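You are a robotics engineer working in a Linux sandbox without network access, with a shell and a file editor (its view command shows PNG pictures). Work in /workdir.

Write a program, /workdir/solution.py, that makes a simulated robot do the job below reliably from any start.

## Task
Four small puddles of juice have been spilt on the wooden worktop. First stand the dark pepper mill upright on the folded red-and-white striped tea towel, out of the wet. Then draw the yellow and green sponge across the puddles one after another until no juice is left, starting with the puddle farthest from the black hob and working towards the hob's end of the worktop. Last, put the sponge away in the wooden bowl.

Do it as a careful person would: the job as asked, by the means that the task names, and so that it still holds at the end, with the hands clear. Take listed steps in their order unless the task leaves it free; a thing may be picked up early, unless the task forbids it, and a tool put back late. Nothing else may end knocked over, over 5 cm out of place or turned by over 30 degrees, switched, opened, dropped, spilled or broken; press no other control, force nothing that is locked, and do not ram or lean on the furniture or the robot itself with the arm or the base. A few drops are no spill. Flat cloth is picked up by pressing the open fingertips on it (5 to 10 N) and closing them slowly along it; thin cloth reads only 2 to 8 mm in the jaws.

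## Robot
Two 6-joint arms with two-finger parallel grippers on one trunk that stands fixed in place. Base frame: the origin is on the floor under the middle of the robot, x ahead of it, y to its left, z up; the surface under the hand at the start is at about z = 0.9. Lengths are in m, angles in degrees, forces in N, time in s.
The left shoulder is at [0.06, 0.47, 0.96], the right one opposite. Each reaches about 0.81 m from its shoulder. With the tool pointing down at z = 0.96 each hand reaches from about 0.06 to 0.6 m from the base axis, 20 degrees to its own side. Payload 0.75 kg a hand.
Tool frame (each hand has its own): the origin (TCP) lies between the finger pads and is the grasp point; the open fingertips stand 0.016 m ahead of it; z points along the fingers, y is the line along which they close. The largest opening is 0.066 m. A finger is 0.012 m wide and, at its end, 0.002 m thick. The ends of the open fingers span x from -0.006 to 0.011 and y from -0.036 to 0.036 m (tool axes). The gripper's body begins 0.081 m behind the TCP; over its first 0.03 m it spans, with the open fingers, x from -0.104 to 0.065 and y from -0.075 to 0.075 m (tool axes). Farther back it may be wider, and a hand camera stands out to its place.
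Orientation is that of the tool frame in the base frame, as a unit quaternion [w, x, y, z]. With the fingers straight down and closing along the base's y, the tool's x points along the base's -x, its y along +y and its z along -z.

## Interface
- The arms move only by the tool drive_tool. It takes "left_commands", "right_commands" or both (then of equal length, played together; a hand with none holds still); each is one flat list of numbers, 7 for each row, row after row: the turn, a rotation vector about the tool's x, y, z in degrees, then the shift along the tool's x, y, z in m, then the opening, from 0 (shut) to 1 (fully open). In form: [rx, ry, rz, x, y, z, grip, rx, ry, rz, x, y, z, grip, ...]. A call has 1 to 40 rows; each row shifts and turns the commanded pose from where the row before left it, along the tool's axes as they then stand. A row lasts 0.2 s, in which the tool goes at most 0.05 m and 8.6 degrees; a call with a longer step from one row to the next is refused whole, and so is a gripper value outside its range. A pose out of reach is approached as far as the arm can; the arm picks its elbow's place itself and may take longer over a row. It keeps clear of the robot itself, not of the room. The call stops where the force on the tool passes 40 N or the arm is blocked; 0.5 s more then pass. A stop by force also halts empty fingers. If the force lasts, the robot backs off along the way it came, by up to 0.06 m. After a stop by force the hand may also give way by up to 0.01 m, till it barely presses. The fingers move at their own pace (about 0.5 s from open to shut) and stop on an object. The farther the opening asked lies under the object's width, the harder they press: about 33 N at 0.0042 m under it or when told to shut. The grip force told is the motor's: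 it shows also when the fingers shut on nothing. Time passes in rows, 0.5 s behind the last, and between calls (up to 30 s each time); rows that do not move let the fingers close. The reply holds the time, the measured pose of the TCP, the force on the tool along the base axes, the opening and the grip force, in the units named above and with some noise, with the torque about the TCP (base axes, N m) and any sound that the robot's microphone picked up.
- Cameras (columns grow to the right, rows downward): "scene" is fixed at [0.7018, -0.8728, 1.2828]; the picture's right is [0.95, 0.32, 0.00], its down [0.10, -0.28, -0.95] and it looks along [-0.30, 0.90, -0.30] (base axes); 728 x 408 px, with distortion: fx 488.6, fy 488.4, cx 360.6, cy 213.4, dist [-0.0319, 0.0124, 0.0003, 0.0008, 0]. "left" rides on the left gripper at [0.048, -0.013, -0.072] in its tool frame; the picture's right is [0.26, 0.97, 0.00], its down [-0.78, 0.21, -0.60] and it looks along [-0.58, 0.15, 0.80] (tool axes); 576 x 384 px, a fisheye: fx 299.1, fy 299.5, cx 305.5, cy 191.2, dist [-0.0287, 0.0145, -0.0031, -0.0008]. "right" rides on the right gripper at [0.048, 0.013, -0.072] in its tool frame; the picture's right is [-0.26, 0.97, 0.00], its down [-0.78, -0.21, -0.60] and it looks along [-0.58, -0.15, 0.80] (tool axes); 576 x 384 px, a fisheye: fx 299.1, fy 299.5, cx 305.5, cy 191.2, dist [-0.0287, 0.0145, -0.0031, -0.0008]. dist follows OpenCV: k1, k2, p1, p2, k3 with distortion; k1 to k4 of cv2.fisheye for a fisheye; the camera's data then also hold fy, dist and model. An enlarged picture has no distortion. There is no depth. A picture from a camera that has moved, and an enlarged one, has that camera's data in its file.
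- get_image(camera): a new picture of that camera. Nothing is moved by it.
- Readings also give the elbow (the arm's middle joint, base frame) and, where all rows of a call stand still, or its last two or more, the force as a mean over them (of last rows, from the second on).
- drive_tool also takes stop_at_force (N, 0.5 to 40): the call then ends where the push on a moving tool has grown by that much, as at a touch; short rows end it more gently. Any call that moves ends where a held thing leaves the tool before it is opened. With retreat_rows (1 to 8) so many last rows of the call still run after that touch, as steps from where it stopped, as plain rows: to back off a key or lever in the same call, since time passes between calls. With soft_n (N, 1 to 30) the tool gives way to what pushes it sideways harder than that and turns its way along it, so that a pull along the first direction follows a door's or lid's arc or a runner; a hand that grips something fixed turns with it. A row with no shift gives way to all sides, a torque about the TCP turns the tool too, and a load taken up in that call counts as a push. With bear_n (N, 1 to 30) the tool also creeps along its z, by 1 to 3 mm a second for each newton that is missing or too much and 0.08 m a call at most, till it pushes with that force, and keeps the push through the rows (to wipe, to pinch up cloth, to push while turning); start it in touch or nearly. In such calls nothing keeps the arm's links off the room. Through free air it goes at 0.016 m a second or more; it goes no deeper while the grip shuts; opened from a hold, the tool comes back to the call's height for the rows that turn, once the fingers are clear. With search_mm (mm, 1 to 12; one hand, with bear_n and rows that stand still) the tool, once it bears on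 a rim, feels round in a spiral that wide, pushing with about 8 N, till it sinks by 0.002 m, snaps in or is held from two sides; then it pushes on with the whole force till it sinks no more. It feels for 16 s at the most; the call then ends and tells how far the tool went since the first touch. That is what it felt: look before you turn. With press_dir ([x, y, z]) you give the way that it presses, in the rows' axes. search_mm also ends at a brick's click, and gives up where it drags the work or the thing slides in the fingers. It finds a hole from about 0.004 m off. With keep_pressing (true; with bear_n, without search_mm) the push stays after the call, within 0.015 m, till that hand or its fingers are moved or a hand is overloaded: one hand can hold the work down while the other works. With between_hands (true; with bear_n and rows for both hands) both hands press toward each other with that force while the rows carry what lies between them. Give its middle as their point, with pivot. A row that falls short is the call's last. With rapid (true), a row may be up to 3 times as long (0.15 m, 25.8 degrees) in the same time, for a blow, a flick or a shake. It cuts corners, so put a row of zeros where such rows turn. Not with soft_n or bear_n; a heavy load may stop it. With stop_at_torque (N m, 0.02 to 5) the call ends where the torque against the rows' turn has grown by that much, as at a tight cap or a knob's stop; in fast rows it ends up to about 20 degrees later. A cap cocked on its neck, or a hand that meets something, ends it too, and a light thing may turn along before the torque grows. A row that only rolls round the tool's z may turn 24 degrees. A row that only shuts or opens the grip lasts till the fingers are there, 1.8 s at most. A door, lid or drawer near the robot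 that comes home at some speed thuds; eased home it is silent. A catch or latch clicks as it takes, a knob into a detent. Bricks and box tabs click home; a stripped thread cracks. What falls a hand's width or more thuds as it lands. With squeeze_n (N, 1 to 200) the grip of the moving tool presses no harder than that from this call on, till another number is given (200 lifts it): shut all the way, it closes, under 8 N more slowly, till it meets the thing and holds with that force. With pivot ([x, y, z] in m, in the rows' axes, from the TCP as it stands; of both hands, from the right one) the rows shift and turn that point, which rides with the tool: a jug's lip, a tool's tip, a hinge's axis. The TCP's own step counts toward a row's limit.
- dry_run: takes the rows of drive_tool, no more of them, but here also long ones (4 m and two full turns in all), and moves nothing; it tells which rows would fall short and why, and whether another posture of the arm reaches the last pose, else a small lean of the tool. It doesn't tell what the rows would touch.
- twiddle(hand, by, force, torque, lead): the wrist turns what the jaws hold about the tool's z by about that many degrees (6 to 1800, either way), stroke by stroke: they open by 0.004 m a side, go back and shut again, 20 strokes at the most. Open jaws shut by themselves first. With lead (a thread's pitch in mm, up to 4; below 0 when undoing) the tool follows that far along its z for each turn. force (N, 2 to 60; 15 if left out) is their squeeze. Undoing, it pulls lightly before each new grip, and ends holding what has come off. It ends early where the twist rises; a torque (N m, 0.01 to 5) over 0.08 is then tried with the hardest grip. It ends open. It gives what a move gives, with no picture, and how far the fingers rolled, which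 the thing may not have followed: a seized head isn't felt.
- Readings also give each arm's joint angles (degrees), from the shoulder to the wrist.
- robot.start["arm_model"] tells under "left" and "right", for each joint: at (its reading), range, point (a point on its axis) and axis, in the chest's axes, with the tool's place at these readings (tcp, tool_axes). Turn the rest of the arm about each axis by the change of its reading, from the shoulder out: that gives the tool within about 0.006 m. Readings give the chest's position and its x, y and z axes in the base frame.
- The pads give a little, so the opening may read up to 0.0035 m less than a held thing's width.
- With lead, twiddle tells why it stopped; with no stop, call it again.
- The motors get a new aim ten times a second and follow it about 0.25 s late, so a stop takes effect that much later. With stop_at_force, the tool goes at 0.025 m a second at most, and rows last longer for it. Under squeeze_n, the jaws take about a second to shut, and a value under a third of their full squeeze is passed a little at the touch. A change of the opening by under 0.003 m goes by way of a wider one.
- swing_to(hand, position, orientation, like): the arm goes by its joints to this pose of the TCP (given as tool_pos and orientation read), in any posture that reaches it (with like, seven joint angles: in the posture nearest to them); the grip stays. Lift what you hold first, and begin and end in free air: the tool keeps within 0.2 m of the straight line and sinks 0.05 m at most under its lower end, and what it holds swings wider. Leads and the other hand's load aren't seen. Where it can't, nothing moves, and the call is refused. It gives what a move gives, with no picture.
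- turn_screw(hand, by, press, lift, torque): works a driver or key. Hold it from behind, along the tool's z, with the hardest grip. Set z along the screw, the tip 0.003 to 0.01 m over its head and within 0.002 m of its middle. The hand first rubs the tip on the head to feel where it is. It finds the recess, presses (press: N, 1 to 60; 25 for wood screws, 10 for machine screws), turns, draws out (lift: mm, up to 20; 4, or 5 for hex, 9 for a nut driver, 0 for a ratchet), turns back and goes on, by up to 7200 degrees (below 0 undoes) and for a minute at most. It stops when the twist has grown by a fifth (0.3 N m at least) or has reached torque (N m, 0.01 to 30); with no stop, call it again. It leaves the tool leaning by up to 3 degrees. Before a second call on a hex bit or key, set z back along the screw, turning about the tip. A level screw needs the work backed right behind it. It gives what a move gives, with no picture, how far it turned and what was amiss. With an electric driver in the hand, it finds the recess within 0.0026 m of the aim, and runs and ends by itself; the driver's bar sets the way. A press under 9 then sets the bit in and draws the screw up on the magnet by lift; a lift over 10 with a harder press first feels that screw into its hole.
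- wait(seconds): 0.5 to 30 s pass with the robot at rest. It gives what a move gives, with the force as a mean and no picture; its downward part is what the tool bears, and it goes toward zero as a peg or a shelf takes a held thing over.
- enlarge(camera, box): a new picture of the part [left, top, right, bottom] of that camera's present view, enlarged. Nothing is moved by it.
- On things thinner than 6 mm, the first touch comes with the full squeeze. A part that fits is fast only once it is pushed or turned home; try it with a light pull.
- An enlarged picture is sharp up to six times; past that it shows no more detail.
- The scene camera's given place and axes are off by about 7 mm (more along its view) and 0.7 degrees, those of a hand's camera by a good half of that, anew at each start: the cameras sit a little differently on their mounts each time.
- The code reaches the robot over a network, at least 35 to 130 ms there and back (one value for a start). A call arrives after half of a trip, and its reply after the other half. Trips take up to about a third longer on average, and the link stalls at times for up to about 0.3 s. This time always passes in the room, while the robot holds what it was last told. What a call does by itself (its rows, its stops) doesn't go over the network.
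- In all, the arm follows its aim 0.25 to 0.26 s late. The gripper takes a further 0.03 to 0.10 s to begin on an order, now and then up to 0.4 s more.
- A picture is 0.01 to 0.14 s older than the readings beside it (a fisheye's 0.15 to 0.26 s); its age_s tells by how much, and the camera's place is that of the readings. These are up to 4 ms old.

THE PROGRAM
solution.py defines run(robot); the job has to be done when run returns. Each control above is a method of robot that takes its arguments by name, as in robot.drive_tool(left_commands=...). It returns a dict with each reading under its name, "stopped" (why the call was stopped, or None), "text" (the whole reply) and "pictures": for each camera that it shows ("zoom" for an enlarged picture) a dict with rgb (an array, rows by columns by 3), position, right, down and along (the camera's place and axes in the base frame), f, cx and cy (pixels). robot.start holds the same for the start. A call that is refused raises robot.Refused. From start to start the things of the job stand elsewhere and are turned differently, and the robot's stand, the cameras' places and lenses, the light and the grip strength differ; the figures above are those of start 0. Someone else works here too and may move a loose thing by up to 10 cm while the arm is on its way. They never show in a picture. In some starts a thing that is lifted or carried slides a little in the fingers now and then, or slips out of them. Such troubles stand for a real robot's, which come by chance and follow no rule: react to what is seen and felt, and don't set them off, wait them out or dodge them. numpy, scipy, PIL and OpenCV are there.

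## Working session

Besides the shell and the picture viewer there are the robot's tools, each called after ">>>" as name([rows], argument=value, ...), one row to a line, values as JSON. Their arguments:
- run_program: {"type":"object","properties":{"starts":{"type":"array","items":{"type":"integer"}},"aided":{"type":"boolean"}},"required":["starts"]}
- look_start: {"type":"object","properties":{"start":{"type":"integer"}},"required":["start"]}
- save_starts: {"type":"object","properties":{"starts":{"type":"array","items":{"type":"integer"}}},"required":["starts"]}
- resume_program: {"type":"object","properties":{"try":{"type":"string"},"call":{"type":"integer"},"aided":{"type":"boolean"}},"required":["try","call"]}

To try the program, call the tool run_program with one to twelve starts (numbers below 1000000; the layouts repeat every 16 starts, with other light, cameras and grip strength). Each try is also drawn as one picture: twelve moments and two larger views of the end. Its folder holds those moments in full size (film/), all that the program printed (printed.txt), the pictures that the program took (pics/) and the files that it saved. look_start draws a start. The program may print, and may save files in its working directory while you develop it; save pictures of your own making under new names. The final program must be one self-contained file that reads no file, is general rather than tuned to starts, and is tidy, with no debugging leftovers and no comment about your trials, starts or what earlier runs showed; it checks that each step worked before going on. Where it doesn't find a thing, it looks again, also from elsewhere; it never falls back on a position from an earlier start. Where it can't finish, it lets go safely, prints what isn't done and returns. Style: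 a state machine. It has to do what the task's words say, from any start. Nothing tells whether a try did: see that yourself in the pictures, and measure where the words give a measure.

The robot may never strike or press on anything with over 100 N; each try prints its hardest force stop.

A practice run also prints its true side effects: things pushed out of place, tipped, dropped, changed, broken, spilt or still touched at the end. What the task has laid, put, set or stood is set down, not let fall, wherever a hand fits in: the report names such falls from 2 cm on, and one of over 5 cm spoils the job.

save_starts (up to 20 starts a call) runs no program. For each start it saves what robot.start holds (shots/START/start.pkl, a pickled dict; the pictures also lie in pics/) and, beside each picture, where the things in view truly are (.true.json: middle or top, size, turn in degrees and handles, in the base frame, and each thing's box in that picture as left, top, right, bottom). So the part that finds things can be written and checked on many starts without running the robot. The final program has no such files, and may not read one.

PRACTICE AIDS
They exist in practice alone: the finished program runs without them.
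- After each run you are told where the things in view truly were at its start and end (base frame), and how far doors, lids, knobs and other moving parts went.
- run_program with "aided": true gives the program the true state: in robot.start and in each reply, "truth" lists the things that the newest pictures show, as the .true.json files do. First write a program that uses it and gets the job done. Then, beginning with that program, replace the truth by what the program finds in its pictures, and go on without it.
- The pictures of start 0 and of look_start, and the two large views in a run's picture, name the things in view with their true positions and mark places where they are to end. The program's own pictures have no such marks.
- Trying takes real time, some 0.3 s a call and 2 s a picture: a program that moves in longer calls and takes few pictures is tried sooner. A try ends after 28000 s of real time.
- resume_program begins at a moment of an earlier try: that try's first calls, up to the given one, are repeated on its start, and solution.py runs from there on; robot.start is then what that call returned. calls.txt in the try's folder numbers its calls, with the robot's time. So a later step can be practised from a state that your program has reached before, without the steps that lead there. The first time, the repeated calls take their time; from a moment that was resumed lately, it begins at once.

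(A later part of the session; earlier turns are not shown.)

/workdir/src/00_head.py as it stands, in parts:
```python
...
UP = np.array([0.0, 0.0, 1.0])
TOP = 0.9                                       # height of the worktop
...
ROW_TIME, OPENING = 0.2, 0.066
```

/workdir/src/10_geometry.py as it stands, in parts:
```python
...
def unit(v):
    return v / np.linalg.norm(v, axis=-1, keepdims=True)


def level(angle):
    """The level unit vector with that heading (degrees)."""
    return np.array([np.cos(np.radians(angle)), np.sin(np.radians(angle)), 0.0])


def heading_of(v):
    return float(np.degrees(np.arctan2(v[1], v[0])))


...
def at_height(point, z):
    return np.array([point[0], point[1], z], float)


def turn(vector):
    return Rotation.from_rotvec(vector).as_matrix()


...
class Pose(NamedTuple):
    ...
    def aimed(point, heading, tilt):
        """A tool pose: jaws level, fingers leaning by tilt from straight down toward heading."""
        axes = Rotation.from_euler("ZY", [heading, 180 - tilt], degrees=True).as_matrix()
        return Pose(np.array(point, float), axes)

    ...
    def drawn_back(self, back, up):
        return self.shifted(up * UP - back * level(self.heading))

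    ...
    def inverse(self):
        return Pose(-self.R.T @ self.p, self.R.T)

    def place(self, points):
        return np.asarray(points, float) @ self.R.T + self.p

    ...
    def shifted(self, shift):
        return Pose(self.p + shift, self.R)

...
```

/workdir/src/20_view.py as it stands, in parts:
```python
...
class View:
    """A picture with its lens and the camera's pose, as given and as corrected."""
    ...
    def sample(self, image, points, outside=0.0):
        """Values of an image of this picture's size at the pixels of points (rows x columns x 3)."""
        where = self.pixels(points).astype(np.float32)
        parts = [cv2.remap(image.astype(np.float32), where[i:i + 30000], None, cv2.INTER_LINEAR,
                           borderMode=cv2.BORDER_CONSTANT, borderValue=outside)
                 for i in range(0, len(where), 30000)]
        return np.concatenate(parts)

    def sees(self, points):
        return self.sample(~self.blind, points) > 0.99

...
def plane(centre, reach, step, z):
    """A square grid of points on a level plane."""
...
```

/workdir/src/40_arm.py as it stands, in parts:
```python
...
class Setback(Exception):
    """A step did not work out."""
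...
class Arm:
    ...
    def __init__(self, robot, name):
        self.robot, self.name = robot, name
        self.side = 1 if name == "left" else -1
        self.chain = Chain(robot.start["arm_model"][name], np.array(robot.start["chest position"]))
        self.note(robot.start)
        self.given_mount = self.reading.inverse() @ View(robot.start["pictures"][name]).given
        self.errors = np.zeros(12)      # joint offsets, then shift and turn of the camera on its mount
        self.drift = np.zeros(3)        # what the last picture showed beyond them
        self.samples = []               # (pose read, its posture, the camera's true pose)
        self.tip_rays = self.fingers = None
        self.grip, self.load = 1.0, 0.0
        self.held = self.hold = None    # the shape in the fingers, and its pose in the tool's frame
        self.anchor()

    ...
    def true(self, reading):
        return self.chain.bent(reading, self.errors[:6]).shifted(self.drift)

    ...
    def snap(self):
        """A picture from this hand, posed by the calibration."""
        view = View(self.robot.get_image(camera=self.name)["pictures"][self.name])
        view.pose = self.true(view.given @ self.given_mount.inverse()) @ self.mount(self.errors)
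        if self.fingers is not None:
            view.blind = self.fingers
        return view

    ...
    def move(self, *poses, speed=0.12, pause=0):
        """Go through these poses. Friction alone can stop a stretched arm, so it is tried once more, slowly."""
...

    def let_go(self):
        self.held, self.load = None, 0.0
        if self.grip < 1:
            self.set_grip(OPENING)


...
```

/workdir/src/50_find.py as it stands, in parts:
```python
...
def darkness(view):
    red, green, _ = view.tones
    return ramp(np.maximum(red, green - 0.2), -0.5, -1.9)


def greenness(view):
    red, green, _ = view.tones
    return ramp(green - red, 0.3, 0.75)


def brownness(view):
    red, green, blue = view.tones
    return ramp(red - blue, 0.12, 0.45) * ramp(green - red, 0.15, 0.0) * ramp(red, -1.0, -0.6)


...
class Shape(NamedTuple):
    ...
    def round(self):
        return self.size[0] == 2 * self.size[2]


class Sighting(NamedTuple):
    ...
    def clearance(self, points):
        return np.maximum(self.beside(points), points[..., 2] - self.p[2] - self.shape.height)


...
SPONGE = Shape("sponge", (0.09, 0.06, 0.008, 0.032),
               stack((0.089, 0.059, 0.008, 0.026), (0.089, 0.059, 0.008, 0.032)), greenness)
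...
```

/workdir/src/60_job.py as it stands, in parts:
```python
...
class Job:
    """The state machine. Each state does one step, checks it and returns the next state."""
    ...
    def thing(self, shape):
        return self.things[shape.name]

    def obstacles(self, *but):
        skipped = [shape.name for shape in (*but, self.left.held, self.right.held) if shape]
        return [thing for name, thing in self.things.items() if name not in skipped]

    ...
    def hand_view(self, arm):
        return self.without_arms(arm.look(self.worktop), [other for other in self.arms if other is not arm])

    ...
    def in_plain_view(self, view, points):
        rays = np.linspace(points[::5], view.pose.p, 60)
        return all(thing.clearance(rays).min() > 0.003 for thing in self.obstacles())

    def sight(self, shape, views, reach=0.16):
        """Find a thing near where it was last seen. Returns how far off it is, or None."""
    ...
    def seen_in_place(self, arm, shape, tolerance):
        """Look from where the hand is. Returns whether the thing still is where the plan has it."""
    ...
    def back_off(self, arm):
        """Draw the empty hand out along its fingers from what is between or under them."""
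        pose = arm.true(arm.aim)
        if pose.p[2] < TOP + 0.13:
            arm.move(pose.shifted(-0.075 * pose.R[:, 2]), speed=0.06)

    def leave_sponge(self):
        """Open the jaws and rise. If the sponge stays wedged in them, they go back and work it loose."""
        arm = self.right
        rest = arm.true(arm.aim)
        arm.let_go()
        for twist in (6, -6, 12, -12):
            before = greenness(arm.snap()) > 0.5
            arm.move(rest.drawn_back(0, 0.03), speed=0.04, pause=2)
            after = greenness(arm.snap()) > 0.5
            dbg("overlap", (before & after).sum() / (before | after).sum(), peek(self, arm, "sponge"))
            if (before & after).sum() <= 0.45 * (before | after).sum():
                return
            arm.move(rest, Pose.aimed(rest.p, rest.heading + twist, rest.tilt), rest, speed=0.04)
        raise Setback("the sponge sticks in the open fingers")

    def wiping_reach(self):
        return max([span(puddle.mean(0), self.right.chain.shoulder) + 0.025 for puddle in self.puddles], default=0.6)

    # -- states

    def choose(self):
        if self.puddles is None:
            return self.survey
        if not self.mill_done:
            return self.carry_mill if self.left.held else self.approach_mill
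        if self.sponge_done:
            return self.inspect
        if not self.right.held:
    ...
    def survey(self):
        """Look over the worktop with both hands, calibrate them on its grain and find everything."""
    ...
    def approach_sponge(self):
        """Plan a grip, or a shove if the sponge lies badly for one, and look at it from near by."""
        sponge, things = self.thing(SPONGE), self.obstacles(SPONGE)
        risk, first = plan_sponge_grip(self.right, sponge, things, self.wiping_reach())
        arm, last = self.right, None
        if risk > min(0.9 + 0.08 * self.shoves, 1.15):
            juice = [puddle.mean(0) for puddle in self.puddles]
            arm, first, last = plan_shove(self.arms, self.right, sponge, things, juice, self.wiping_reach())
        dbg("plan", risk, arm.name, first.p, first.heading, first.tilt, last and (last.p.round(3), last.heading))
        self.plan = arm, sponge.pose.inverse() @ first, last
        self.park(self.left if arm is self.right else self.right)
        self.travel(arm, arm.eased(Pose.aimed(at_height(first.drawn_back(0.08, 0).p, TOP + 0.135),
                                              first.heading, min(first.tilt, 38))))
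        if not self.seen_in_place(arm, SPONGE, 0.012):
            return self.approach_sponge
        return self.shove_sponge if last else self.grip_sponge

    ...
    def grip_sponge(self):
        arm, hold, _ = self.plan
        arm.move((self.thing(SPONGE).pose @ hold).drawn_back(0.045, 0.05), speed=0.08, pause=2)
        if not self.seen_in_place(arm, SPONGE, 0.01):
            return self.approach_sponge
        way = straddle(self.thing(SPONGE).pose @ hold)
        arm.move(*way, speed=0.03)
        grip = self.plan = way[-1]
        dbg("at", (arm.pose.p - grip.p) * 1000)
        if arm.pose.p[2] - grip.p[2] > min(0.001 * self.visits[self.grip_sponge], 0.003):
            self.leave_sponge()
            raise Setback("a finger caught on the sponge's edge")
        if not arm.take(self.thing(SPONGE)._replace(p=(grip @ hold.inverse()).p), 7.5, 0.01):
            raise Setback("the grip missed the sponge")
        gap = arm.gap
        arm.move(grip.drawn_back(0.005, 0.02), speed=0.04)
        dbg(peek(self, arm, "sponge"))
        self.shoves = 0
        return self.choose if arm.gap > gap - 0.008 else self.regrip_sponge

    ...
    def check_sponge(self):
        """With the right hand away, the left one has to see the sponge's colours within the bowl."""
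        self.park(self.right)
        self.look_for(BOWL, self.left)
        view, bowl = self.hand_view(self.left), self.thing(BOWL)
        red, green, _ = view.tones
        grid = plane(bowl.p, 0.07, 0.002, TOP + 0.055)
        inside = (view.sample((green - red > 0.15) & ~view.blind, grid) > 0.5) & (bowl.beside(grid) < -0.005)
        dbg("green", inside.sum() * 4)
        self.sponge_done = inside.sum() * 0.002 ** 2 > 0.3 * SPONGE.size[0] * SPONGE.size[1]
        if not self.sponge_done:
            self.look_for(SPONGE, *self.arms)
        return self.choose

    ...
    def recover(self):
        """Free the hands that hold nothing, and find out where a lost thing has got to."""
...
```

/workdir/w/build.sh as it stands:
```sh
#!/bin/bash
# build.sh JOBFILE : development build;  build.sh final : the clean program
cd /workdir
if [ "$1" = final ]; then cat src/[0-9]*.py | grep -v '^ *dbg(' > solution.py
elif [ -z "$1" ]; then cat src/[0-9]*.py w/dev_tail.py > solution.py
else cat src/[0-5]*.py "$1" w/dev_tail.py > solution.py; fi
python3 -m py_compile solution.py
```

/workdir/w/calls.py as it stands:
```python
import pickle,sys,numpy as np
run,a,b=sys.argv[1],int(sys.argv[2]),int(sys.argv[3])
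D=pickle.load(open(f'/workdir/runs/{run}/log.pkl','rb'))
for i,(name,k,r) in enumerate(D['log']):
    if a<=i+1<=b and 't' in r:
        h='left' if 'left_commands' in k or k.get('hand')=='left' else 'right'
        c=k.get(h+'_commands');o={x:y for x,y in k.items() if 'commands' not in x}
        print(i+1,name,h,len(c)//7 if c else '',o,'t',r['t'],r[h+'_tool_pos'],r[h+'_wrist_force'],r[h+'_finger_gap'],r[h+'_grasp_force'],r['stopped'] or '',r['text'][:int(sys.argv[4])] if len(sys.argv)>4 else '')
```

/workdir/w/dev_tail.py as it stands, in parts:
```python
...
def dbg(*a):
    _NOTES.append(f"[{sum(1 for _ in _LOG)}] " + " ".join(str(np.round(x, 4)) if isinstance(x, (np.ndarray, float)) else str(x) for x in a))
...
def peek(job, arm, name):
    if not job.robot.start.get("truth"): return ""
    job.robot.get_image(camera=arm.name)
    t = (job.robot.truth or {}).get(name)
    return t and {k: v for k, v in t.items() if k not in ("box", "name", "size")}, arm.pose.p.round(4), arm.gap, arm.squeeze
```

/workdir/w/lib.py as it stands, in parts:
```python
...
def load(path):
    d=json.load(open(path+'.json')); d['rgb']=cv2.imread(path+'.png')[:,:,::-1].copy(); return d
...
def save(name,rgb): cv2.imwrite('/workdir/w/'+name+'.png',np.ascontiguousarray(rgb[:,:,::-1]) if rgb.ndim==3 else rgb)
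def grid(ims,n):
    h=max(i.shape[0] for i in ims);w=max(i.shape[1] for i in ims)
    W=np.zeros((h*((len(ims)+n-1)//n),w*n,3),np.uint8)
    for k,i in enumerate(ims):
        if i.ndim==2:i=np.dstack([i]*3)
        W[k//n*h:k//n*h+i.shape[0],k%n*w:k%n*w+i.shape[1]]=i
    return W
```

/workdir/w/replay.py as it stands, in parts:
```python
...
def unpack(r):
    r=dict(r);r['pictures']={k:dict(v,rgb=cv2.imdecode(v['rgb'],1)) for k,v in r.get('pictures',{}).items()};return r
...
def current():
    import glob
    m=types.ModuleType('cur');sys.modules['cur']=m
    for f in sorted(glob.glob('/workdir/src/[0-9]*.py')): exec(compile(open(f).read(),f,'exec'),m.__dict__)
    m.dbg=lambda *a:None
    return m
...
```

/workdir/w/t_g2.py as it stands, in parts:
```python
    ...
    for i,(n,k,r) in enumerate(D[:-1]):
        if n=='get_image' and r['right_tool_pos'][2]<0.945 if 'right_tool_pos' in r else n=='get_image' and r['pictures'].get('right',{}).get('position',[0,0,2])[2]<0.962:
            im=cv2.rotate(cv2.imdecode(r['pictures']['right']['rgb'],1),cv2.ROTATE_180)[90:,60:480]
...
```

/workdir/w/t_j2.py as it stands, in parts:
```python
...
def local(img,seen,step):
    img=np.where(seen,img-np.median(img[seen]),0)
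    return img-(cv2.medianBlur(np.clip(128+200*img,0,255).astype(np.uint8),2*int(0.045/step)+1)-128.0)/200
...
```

View /workdir/w/a.png

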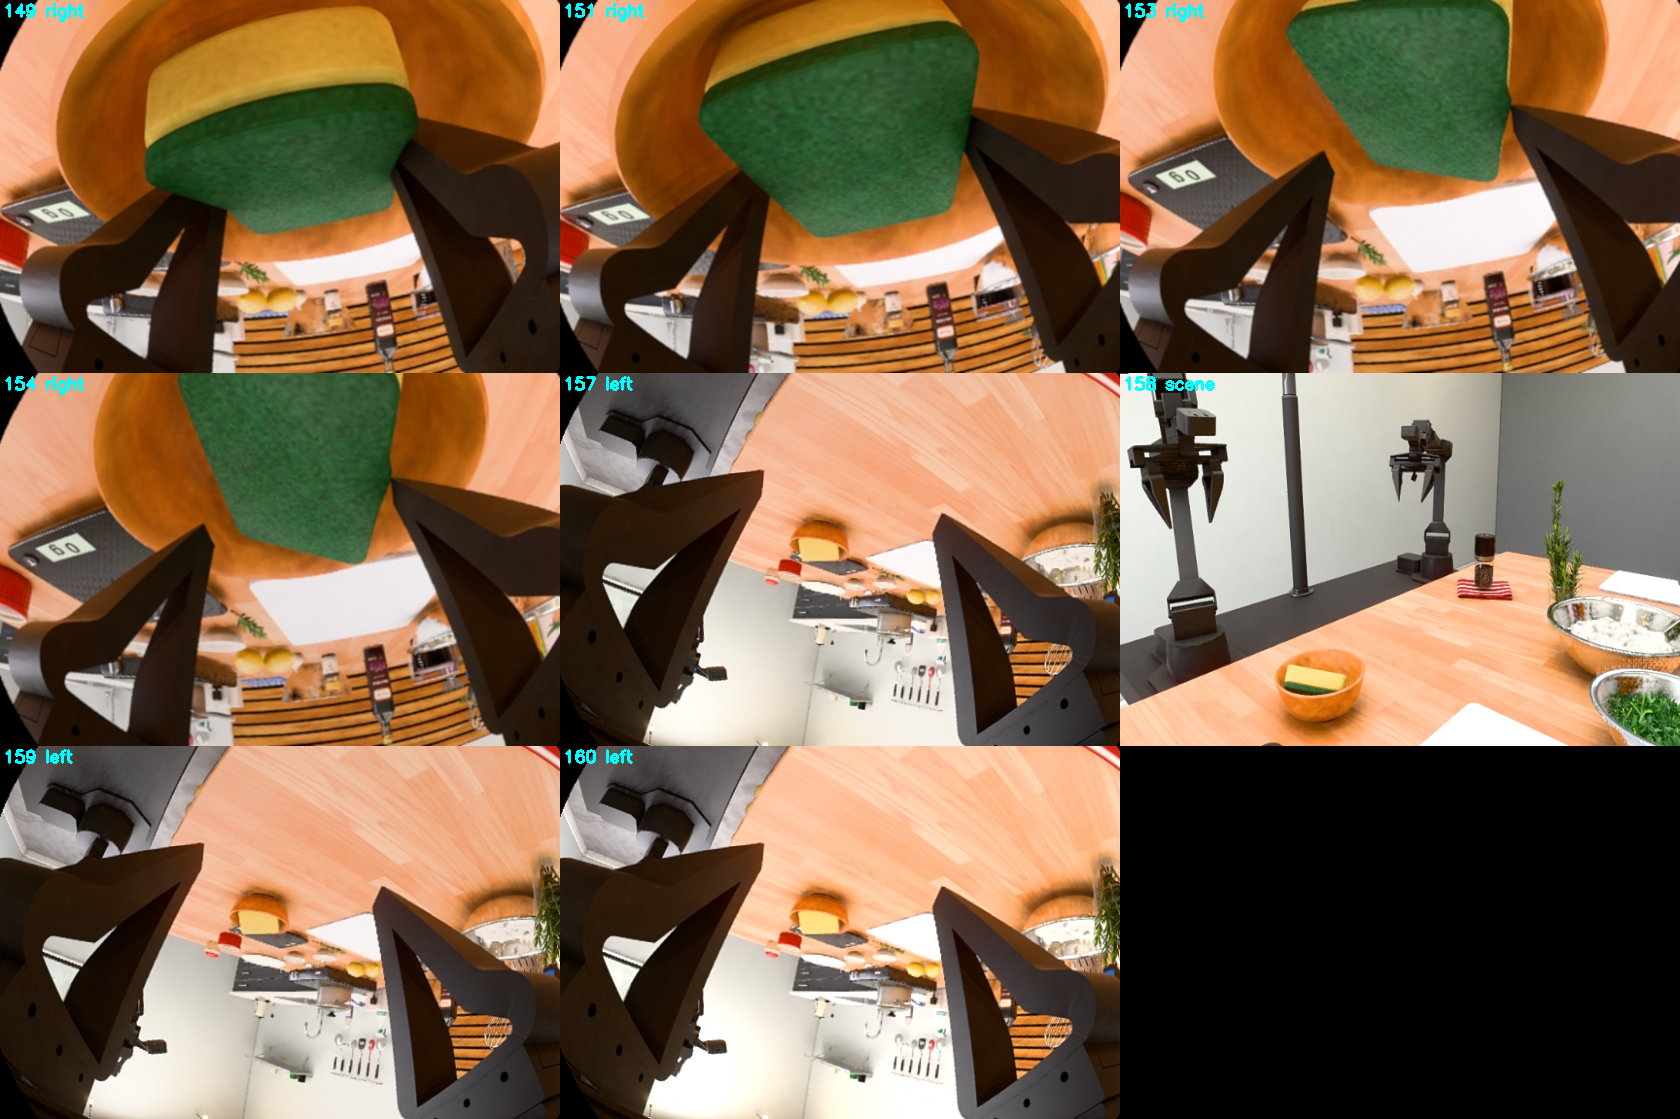

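```bash
cd /workdir/w && cat > pick.py <<'E'
# pick.py ncols RUN:call ... -> a.png
from lib import *
import sys,replay
ims=[];C={}
for a in sys.argv[2:]:
    run,c=a.split(':')
    if run not in C: C[run]=pickle.load(open(f'../runs/{run}/log.pkl','rb'))['log']
    for c in c.split(','):
        i=int(c)-1
        while not C[run][i][2]['pictures']: i+=1
        im=cv2.imdecode(list(C[run][i][2]['pictures'].values())[0]['rgb'],1)
        w=1600//int(sys.argv[1]);im=cv2.resize(im,(w,w*2//3),interpolation=cv2.INTER_AREA);cv2.putText(im,f'{run} {i+1}',(4,16),0,0.55,(0,0,255),2);ims.append(im)
save('a',grid(ims,int(sys.argv[1])))
E
python3 pick.py 4 016_start11:65,71,73,85,93,99 016_start47:66,72,74,88 016_start22:98,99,250,252 016_start10:138,140; python3 calls.py 016_start11 65 72 | cut -c1-120;python3 calls.py 016_start11 93 101 | cut -c1-120; python3 calls.py 016_start47 66 72 | cut -c1-120; grep -h " at \| plan " ../runs/016_start{11,47,10,22}/notes.txt | cut -c1-130
```

```text
66 drive_tool right 12 {} t 145.0 [0.597, -0.0054, 0.9637] [-18.2, -21.4, -2.2] 0.0662 0.1  
67 drive_tool right 4 {} t 146.4 [0.5977, -0.0063, 0.9456] [3.2, 3.8, 6.3] 0.0662 0.1  
68 drive_tool right 3 {} t 147.6 [0.5943, 0.0025, 0.9466] [-15.8, -20.6, -0.8] 0.0662 0.1  
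69 drive_tool right 12 {} t 150.6 [0.5868, 0.0069, 0.9402] [8.7, 8.1, -3.9] 0.0662 0.0  
70 drive_tool right 4 {} t 152.1 [0.5872, 0.0059, 0.9285] [-4.7, -5.8, 5.1] 0.0662 0.1  
72 drive_tool right 7 {} t 154.4 [0.5879, 0.0052, 0.9593] [-2.2, -1.6, -8.3] 0.0662 0.1  
94 drive_tool right 12 {} t 189.6 [0.59, -0.0072, 0.9643] [-18.0, -19.9, -2.1] 0.0662 0.1  
95 drive_tool right 4 {} t 191.0 [0.5906, -0.0081, 0.9464] [2.4, 3.4, 5.6] 0.0662 0.0  
96 drive_tool right 3 {} t 192.2 [0.5879, -0.0006, 0.9466] [-15.6, -20.2, 0.2] 0.0662 0.1  
97 drive_tool right 12 {} t 195.3 [0.581, 0.0034, 0.937] [8.9, 8.7, -0.6] 0.0662 0.1  
98 drive_tool right 4 {} t 196.7 [0.5817, 0.0021, 0.9238] [2.1, 5.7, 6.4] 0.0662 0.1  
99 drive_tool right 1 {'squeeze_n': 7.5} t 198.5 [0.582, 0.0019, 0.9216] [4.7, 7.6, 5.4] 0.0515 4.5  
100 drive_tool right 3 {} t 199.7 [0.582, 0.0018, 0.9213] [5.0, 6.8, 4.8] 0.0515 4.1  
101 drive_tool right 4 {} t 201.1 [0.5765, -0.0002, 0.943] [10.1, 9.3, -6.6] 0.0498 5.0  
67 drive_tool right 12 {} t 140.6 [0.5672, -0.1726, 0.9657] [-16.0, -11.7, -2.7] 0.0659 0.1  
68 drive_tool right 4 {} t 142.0 [0.568, -0.1739, 0.949] [3.2, 3.6, 6.0] 0.0659 0.1  
69 drive_tool right 3 {} t 143.3 [0.568, -0.1665, 0.9489] [-10.5, -9.9, -0.2] 0.0659 0.1  
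70 drive_tool right 12 {} t 146.3 [0.5613, -0.1611, 0.941] [17.3, 13.8, -0.2] 0.0659 0.0  
71 drive_tool right 4 {} t 147.7 [0.5613, -0.1612, 0.9314] [3.2, 4.2, 8.8] 0.0659 0.1  
[34] at [-0.8549 -0.7663  1.4855]
[60] plan 0.6357 right [ 0.5943 -0.0071  0.928 ] 18.8714 54.0 None
[70] at [-0.4838  0.9312  1.2542]
[75] plan 0.6071 right [ 0.5916 -0.0075  0.928 ] 18.525 54.0 None
[84] at [-0.8147  2.4383  3.1705]
[89] plan 0.5445 right [ 0.5888 -0.0091  0.928 ] 18.9629 54.0 None
[98] at [-0.4286  0.3378 -3.7688]
[34] at [ 1.201   1.129  -1.8676]
[61] plan 0.0 right [ 0.5577 -0.1668  0.928 ] 5.6596 38.0 None
[71] at [1.9081 1.8036 3.2686]
[76] plan 0.0 right [ 0.5559 -0.1662  0.928 ] 5.3586 38.0 None
[78] plan 0.0 right [ 0.5516 -0.17    0.928 ] 15.5533 38.0 None
[87] at [ 0.3141  1.4309 -1.055 ]
[34] at [ 0.5012 -0.9932 -0.1792]
[60] plan 0.5435 right [ 0.5279 -0.0864  0.928 ] -25.2403 54.0 None
[70] at [-0.4552  0.7645 -2.6762]
[34] at [ 1.2576  0.3474 -1.3087]
[61] plan 2.468 right [0.623  0.0286 0.9445] 41.5145 64.0 (array([ 0.558, -0.05 ,  0.944]), 5.544270705161437)
[74] plan 0.4388 right [ 0.5757 -0.0622  0.928 ] 55.4042 38.0 None
[83] at [-0.2979  0.489  -3.8484]
[118] plan 0.4148 right [ 0.5756 -0.0639  0.928 ] 54.9448 38.0 None
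[128] at [ 0.1613  0.6505 -2.698 ]
[163] plan 0.4131 right [ 0.5739 -0.0608  0.928 ] 54.329 38.0 None
[173] at [-0.6621  1.2385 -2.87  ]
```

View /workdir/w/a.png

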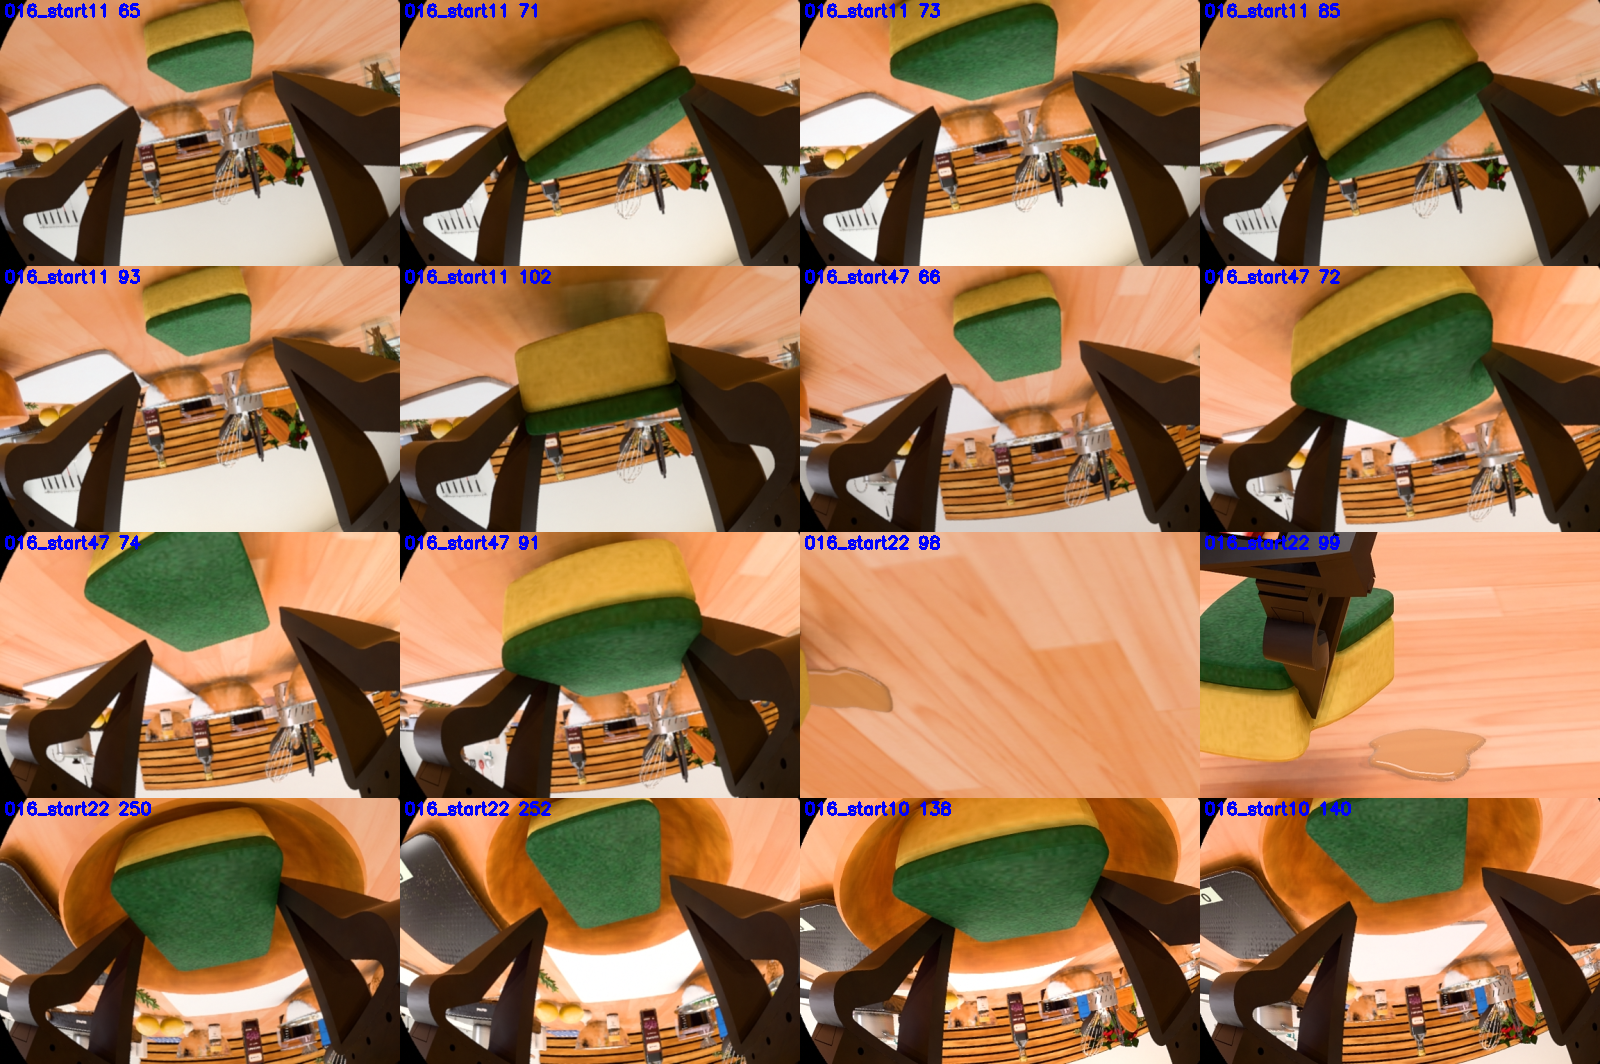

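```bash
cd /workdir/w && cat > t_e.py <<'E'
from lib import *
import replay,glob,re,sys
m=replay.current()
def pose(r):
    w,x,y,z=r['right_orientation'];return m.Pose(np.array(r['right_tool_pos']),Rot.from_quat([x,y,z,w]).as_matrix())
for d in sorted(sum([glob.glob(f'../runs/{p}*') for p in sys.argv[1:]],[])):
    L=pickle.load(open(d+'/log.pkl','rb'))['log'];N=open(d+'/notes.txt').read().split('\n');state=''
    for l in N:
        if '==' in l: state=l.split()[-1]
        if ' at [' in l and state=='grip_sponge':
            c=int(l[1:l.index(']')]);dz=float(l.strip(']').split()[-1])
            n=int(__import__('os').environ.get('N',5))
            P=[pose(L[i][2]) for i in range(c-n,c)];g=P[-1];y=m.unit(g.R[:,1]*[1,1,0])
            t1=np.array([p.place([0.011,-0.033,0.016]) for p in P]);t2=np.array([p.place([0.011,0.033,0.016]) for p in P])
            print(d[8:].ljust(12),'dz %5.1f'%dz,'tilt',round(g.tilt),'lat1',((t1-t1[0])@y*1000).round(1)[1:],'z1',((t1[:,2]-t1[0,2])*1000).round(0)[1:],'z2',((t2[:,2]-t1[0,2])*1000).round(0)[1:],'hd',round(g.heading-m.heading_of(g.p-[0.06,-0.47,0])))
E
python3 t_e.py 013 015 016
```

```text
013_start13  dz   1.0 tilt 56 lat1 [ 1.2  6.4 10.8 10.9] z1 [-14. -12. -11. -28.] z2 [ -0.   2. -11. -28.] hd 12
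013_start13  dz   2.0 tilt 48 lat1 [1.9 6.4 8.4 9. ] z1 [-14. -16. -13. -30.] z2 [ -1.  -4. -14. -30.] hd 6
013_start13  dz   1.9 tilt 48 lat1 [ 1.   7.5 11.6 11.5] z1 [-13. -15. -12. -29.] z2 [ -0.  -2. -12. -29.] hd 1
013_start13  dz   2.1 tilt 40 lat1 [-1.5  4.5  8.   9.2] z1 [-15. -17. -13. -30.] z2 [ -3.  -6. -13. -30.] hd -3
013_start14  dz   1.9 tilt 37 lat1 [ 2.6  6.8 10.  10.7] z1 [-14. -16. -12. -30.] z2 [ -8. -11. -17. -34.] hd 7
013_start14  dz   0.9 tilt 37 lat1 [ 0.7  8.1 10.1 10.2] z1 [-16. -17. -14. -30.] z2 [-10. -11. -19. -36.] hd 4
013_start3   dz   2.8 tilt 38 lat1 [-1.9  6.5 10.3 10.3] z1 [-14. -13. -14. -30.] z2 [ -7.  -7. -18. -34.] hd -16
013_start3   dz  -1.0 tilt 38 lat1 [-1.5  7.8 10.  10. ] z1 [-14. -14. -15. -34.] z2 [ -7.  -7. -19. -38.] hd -21
013_start3   dz  -1.1 tilt 38 lat1 [-0.8  8.5 10.4 10.7] z1 [-13. -12. -16. -32.] z2 [ -6.  -5. -20. -36.] hd -24
013_start3   dz   1.6 tilt 39 lat1 [-1.   8.5 11.  11.5] z1 [-13. -13. -14. -30.] z2 [ -6.  -5. -18. -34.] hd -26
015_start2   dz   2.7 tilt 52 lat1 [-1.4  6.2  7.6  6.8] z1 [-16. -18. -23. -28.] z2 [ -1.  -2. -20. -25.] hd -21
015_start2   dz  -2.5 tilt 51 lat1 [-2.3  5.8  8.2  6.9] z1 [-16. -16. -22. -32.] z2 [  0.  -0. -20. -30.] hd -19
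015_start2   dz  -4.1 tilt 50 lat1 [-2.5  5.6  5.8  4.9] z1 [-17. -16. -22. -34.] z2 [ -2.  -2. -22. -33.] hd -37
015_start8   dz  -2.8 tilt 47 lat1 [-3.1  4.3  5.5  3.8] z1 [-16. -16. -15. -33.] z2 [ -3.  -3. -14. -32.] hd -53
016_start10  dz  -2.7 tilt 57 lat1 [-1.3  5.5  7.4  6.3] z1 [-19. -19. -20. -35.] z2 [ -5.  -6. -21. -36.] hd -63
016_start11  dz   1.3 tilt 56 lat1 [-1.3  8.1 11.6 10.6] z1 [-18. -17. -16. -28.] z2 [-10.  -9. -22. -33.] hd -21
016_start11  dz   3.2 tilt 56 lat1 [-1.8  7.7 10.6 11. ] z1 [-16. -16. -18. -26.] z2 [ -8.  -7. -24. -31.] hd -21
016_start11  dz  -3.8 tilt 55 lat1 [-1.1  7.   9.6  8.1] z1 [-18. -18. -20. -33.] z2 [-10.  -9. -26. -39.] hd -22
016_start22  dz  -3.8 tilt 38 lat1 [2.6 5.7 9.4 7.7] z1 [-18. -14. -13. -34.] z2 [ -9.  -5. -14. -35.] hd 17
016_start22  dz  -2.7 tilt 38 lat1 [1.4 6.2 9.5 7.5] z1 [-18. -14. -14. -35.] z2 [ -9.  -6. -15. -36.] hd 16
016_start22  dz  -2.9 tilt 38 lat1 [ 1.4  6.  10.3  9.1] z1 [-18. -14. -14. -34.] z2 [ -8.  -5. -15. -35.] hd 14
016_start47  dz   3.3 tilt 40 lat1 [-1.6  5.7  8.2  8.2] z1 [-16. -16. -19. -29.] z2 [ -9.  -9. -22. -32.] hd -25
016_start47  dz  -1.1 tilt 39 lat1 [-1.9  6.7  8.9  8.8] z1 [-17. -17. -17. -33.] z2 [-10. -10. -20. -37.] hd -15
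```

```bash
cd /workdir/w && cat > t_y.py <<'E'
from lib import *
import replay
m=replay.current();ims=[]
for run,c in (('016_start47',157),('016_start47',158),('016_start47',149),('016_start22',250),('016_start10',144),('016_start11',169),('015_start6',10),('016_start22',256)):
    L=pickle.load(open(f'../runs/{run}/log.pkl','rb'))['log'];i=c-1
    while not L[i][2]['pictures']: i+=1
    v=m.View(list(replay.unpack(L[i][2])['pictures'].values())[0]);r,g,b=v.tones
    a=(g-r>0.15);y=(g-r>0.0)&(2*g-r-b>0.3)
    ims+=[cv2.resize(v.rgb,(400,267)),cv2.resize((np.dstack([y,a,0*a])*255).astype(np.uint8),(400,267))]
save('a',grid(ims,4))
E
python3 t_y.py; cat job_survey.py | head -30
```

```text
SURVEY = [((0.40, 0.42, 1.15), 5, 10), ((0.43, 0.22, 1.13), -15, 15), ((0.42, 0.05, 1.07), -25, 27), ((0.35, -0.03, 1.08), -70, 35)]
def run(robot):
    arms = [Arm(robot, "left"), Arm(robot, "right")]
    top = Worktop()
    park = {a: Pose.aimed((0.26, a.side * 0.52, 1.17), 0, 10) for a in arms}
    for a in arms:
        a.anchor(); a.move(park[a], speed=0.2)
    scene = View(robot.get_image(camera="scene")["pictures"]["scene"])
    views = {}
    for a in arms:
        views[a] = []
        for (x, y, z), h, t in SURVEY:
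            P = Pose.aimed((x, a.side * y, z), a.side * h, t)
            a.move(P, pause=2); views[a].append(a.snap()); dbg(a.name, a.chain.stretch(P), (a.pose.p - P.p) * 1000)
        a.move(park[a], speed=0.2)
    t = _time.process_time()
    dbg(calibrate(arms, top, views, [scene]), _time.process_time() - t)
    for a in arms: dbg(a.name, np.degrees(a.errors[:6]), a.errors[6:9] * 1000, np.degrees(a.errors[9:]), np.abs(a.misfit(a.errors)[12:]).max())
    T = {t["name"]: np.array(t["centre"]) for t in robot.start["truth"]}
    def look(a, P):
        a.move(P); e = a.pose.p - P.p; n = len(_LOG); ok = a.settle(P); n = len(_LOG) - n; before = a.pose; k = len(a.samples)
        a.look(top); dbg(a.name, "move err", (e * 1000).round(1), "settled", ok, n, "located", len(a.samples) > k, "jump", ((a.pose.p - before.p) * 1000).round(1), (a.drift * 1000).round(1))
    L, R = arms
    m = T["pepper mill"]; h = heading_of(m - L.chain.shoulder)
    look(L, Pose.aimed(at_height(m - 0.13 * level(h), 1.12), h, 25))
    look(L, Pose.aimed(at_height(m - 0.13 * level(h), 1.04), h, 45))
    look(L, Pose.aimed(at_height(m - 0.07 * level(h), 0.99), h, 55))
    look(L, Pose.aimed(at_height(m - 0.13 * level(h), 1.1), h, 45))
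    L.move(park[L], speed=0.2)
    s = T["sponge"]; h = heading_of(s - R.chain.shoulder); D = span(s, R.chain.shoulder)
```

View /workdir/w/a.png

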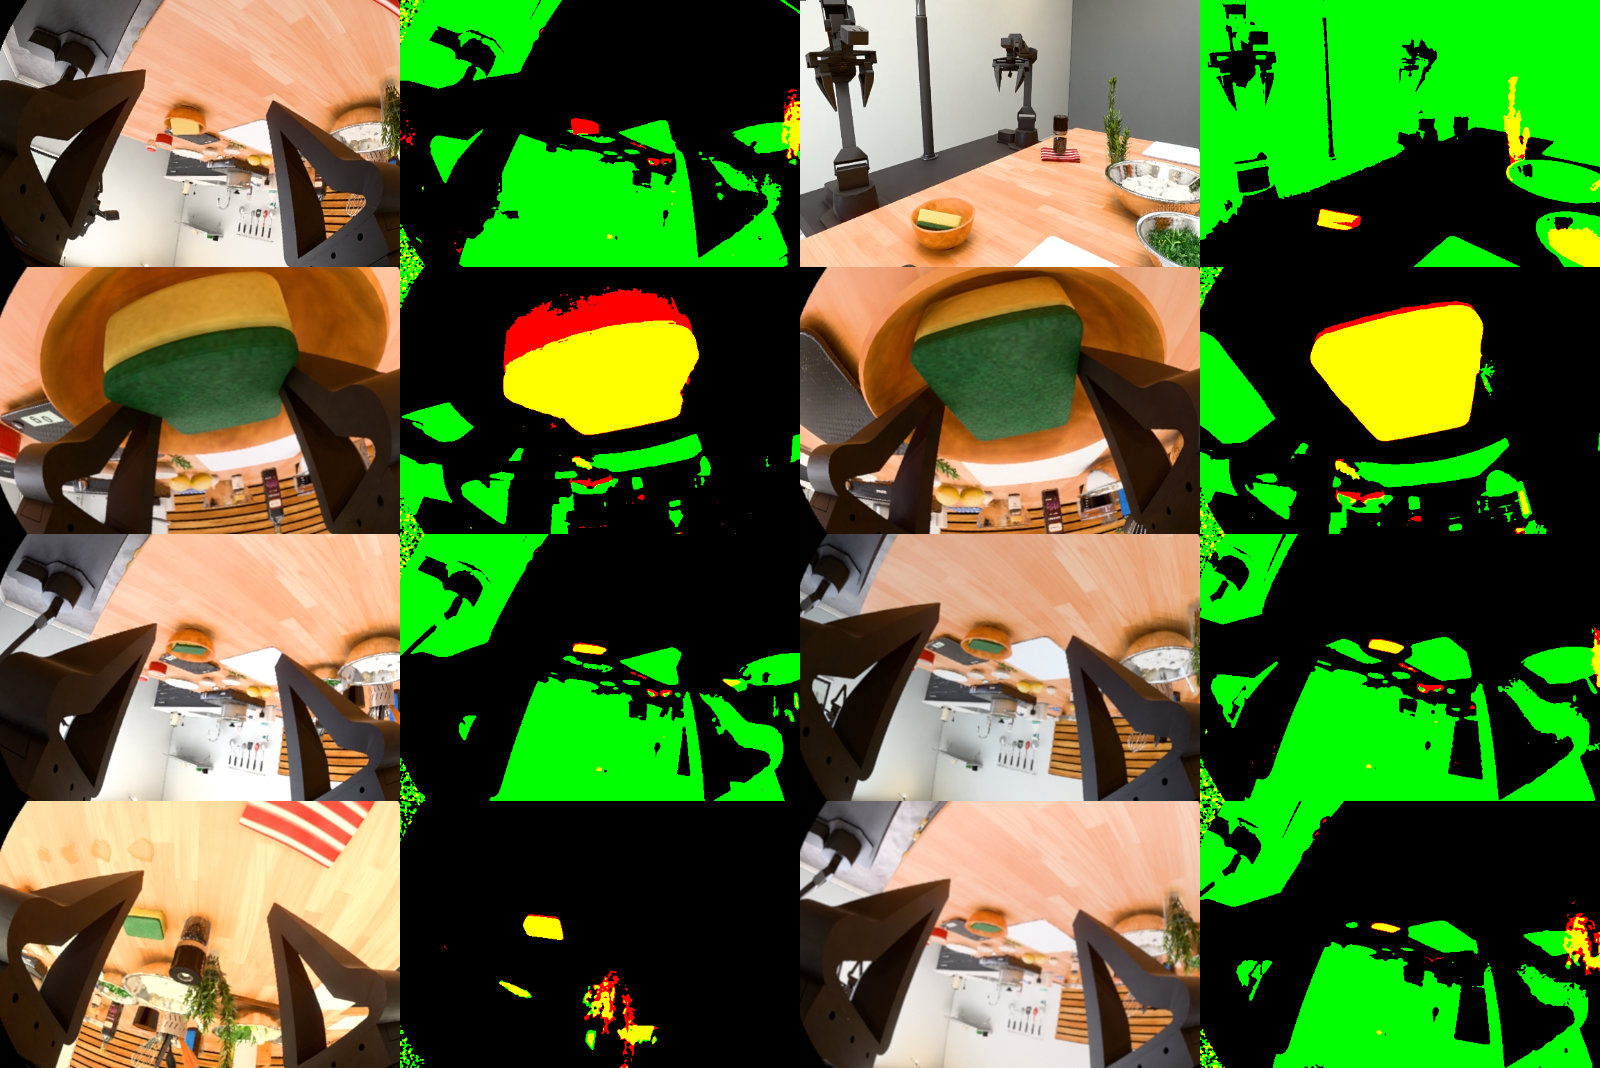

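```bash
cd /workdir && cat > w/ed.py <<'E'
def sub(p,a,b):
    p='/workdir/src/'+p;s=open(p).read();assert s.count(a)==1,(p,a,s.count(a));open(p,'w').write(s.replace(a,b))
def block(p,start,end,new):
    p='/workdir/src/'+p;s=open(p).read();a=s.index(start);b=s.index(end,a+1) if end else len(s);open(p,'w').write(s[:a]+new+s[b:])
E
cd w && python3 - <<'E'
from ed import *
sub('50_find.py','''def brownness(view):''','''def green_or_yellow(view):
    red, green, blue = view.tones
    return (green > red) & (2 * green - red - blue > 0.3) & ~view.blind


def brownness(view):''')
block('60_job.py','    def leave_sponge','    def wiping_reach','''    def leave_sponge(self):
        """Open the jaws, rise just clear and sway. The sponge has to stay put; else they go back and work it loose."""
        arm = self.right
        rest = arm.true(arm.aim)
        grid = plane(rest.p, 0.07, 0.002, rest.p[2])

        def swayed(side):
            arm.move(rest.shifted(0.032 * UP + 0.01 * side * rest.R[:, 1]), speed=0.04, pause=3)
            view = arm.snap()
            return view.sample(greenness(view), grid) > 0.5, view.sees(grid)

        arm.let_go()
        for twist in (6, -6, 12, -12):
            arm.move(rest.drawn_back(0, 0.028), speed=0.04)
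            last, last_seen = swayed(1)
            for side in (-1, 1):
                green, seen = swayed(side)
                both, either = (green & last)[seen & last_seen].sum(), (green | last)[seen & last_seen].sum()
                dbg("overlap", both / max(either, 1), either, peek(self, arm, "sponge"))
                if both >= 0.72 * either:
                    return
                last, last_seen = green, seen
            arm.move(rest.drawn_back(0, 0.028), rest, Pose.aimed(rest.p, rest.heading + twist, rest.tilt), rest,
                     speed=0.04)
        raise Setback("the sponge sticks in the open fingers")

''')
sub('60_job.py','''        red, green, _ = view.tones
        grid = plane(bowl.p''','''        grid = plane(bowl.p''')
sub('60_job.py','(view.sample((green - red > 0.15) & ~view.blind, grid) > 0.5)','(view.sample(green_or_yellow(view), grid) > 0.5)')
sub('60_job.py','''        return all(thing.clearance(rays).min() > 0.003 for thing in self.obstacles())
''','''        held = [arm.carried() for arm in self.arms if arm.held]
        return all(thing.clearance(rays).min() > 0.003 for thing in self.obstacles() + held)
''')
sub('40_arm.py','''    def let_go(self):''','''    def carried(self):
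        """Where the held thing is."""
        foot = self.pose @ self.hold
        return Sighting(self.held, foot.p, heading_of(foot.R[:, 0]))

    def let_go(self):''')
sub('60_job.py','''        arm.move(*way, speed=0.03)
        grip = self.plan = way[-1]
        dbg("at", (arm.pose.p - grip.p) * 1000)
        if arm.pose.p[2] - grip.p[2] > min(0.001 * self.visits[self.grip_sponge], 0.003):
''','''        grip = self.plan = way[-1]
        lags = []
        for pose in way:
            arm.move(pose, speed=0.03)
            lags.append(arm.pose.p[2] - pose.p[2])
        dbg("at", (lags[-1] - lags[1]) * 1000)
        if lags[-1] > lags[1] + min(0.0022 + 0.0002 * self.visits[self.grip_sponge], 0.004):
''')
sub('60_job.py',', 7.5, 0.01)',', 9, 0.01)')
E
cd ..; cat > w/job_e.py <<'E'
E
cat src/60_job.py > w/job_e.py; cat >> w/job_e.py <<'E'

def variant(grip, name, s):
    tip = Pose(np.array([0.011, -s * OPENING / 2, 0.016]), np.eye(3))
    def pose(nudge, height, roll, axis):
        point = at_height((grip @ tip).p + s * nudge * grip.R[:, 1], TOP + SPONGE.height + height)
        R = grip.R @ turn(np.radians(s * roll) * UP) if axis == "z" else turn(np.radians(s * roll) * level(grip.heading)) @ grip.R
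        return Pose(point, R) @ tip.inverse()
    rows, axis, last = {
        "A": ([(-0.004, 0.01, 15), (-0.004, -0.006, 15), (0.003, -0.007, 15), (0.004, -0.008, 0)], "z", 0.0025),
        "B": ([(-0.004, 0.01, 11), (-0.004, -0.004, 11), (0.002, -0.005, 11), (0.004, -0.006, 0)], "h", 0.0025),
        "C": ([(-0.004, 0.01, 11), (-0.004, -0.004, 11), (0.0, -0.005, 11), (0.006, -0.006, 0)], "h", 0.005),
        "D": ([(-0.004, 0.01, 17), (-0.004, -0.011, 17), (0.002, -0.012, 17), (0.003, -0.012, 0)], "h", 0.002),
    }[name]
    return [pose(*r, axis) for r in rows] + [grip.shifted(s * last * grip.R[:, 1])]

def run(robot):
    job = Job(robot); job.survey(); job.mill_done = True; arm = job.right
    for k in range(16):
        name, s = "ABCD"[(k // 2) % 4], (1, -1)[k % 2]
        try:
            state = job.approach_sponge
            while state != job.grip_sponge: state = state()
            hold = job.plan[1]
            arm.move((job.thing(SPONGE).pose @ hold).drawn_back(0.045, 0.05), speed=0.08, pause=2)
            job.seen_in_place(arm, SPONGE, 0.03)
            s0 = job.thing(SPONGE); grip = s0.pose @ hold; way = variant(grip, name, s); lags = []
            for pose in way:
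                arm.move(pose, speed=0.03); lags.append(arm.pose.p[2] - pose.p[2])
            arm.snap(); c = len(_LOG)
            job.leave_sponge(); job.back_off(arm)
            job.sight(SPONGE, [job.hand_view(arm)]); s1 = job.thing(SPONGE)
            print(name, s, c, "tilt", round(grip.tilt), "off", round(-1000 * hold.p[0]), "lag", ((np.array(lags) - lags[1]) * 1000).round(1)[2:], "moved", (s0.pose.local(s1.p) * 1000).round(1)[:2], round(s1.yaw - s0.yaw, 1))
        except Setback as e:
            print(name, s, e); job.recover()
E
w/build.sh w/job_e.py
```

```text
(no output)
```

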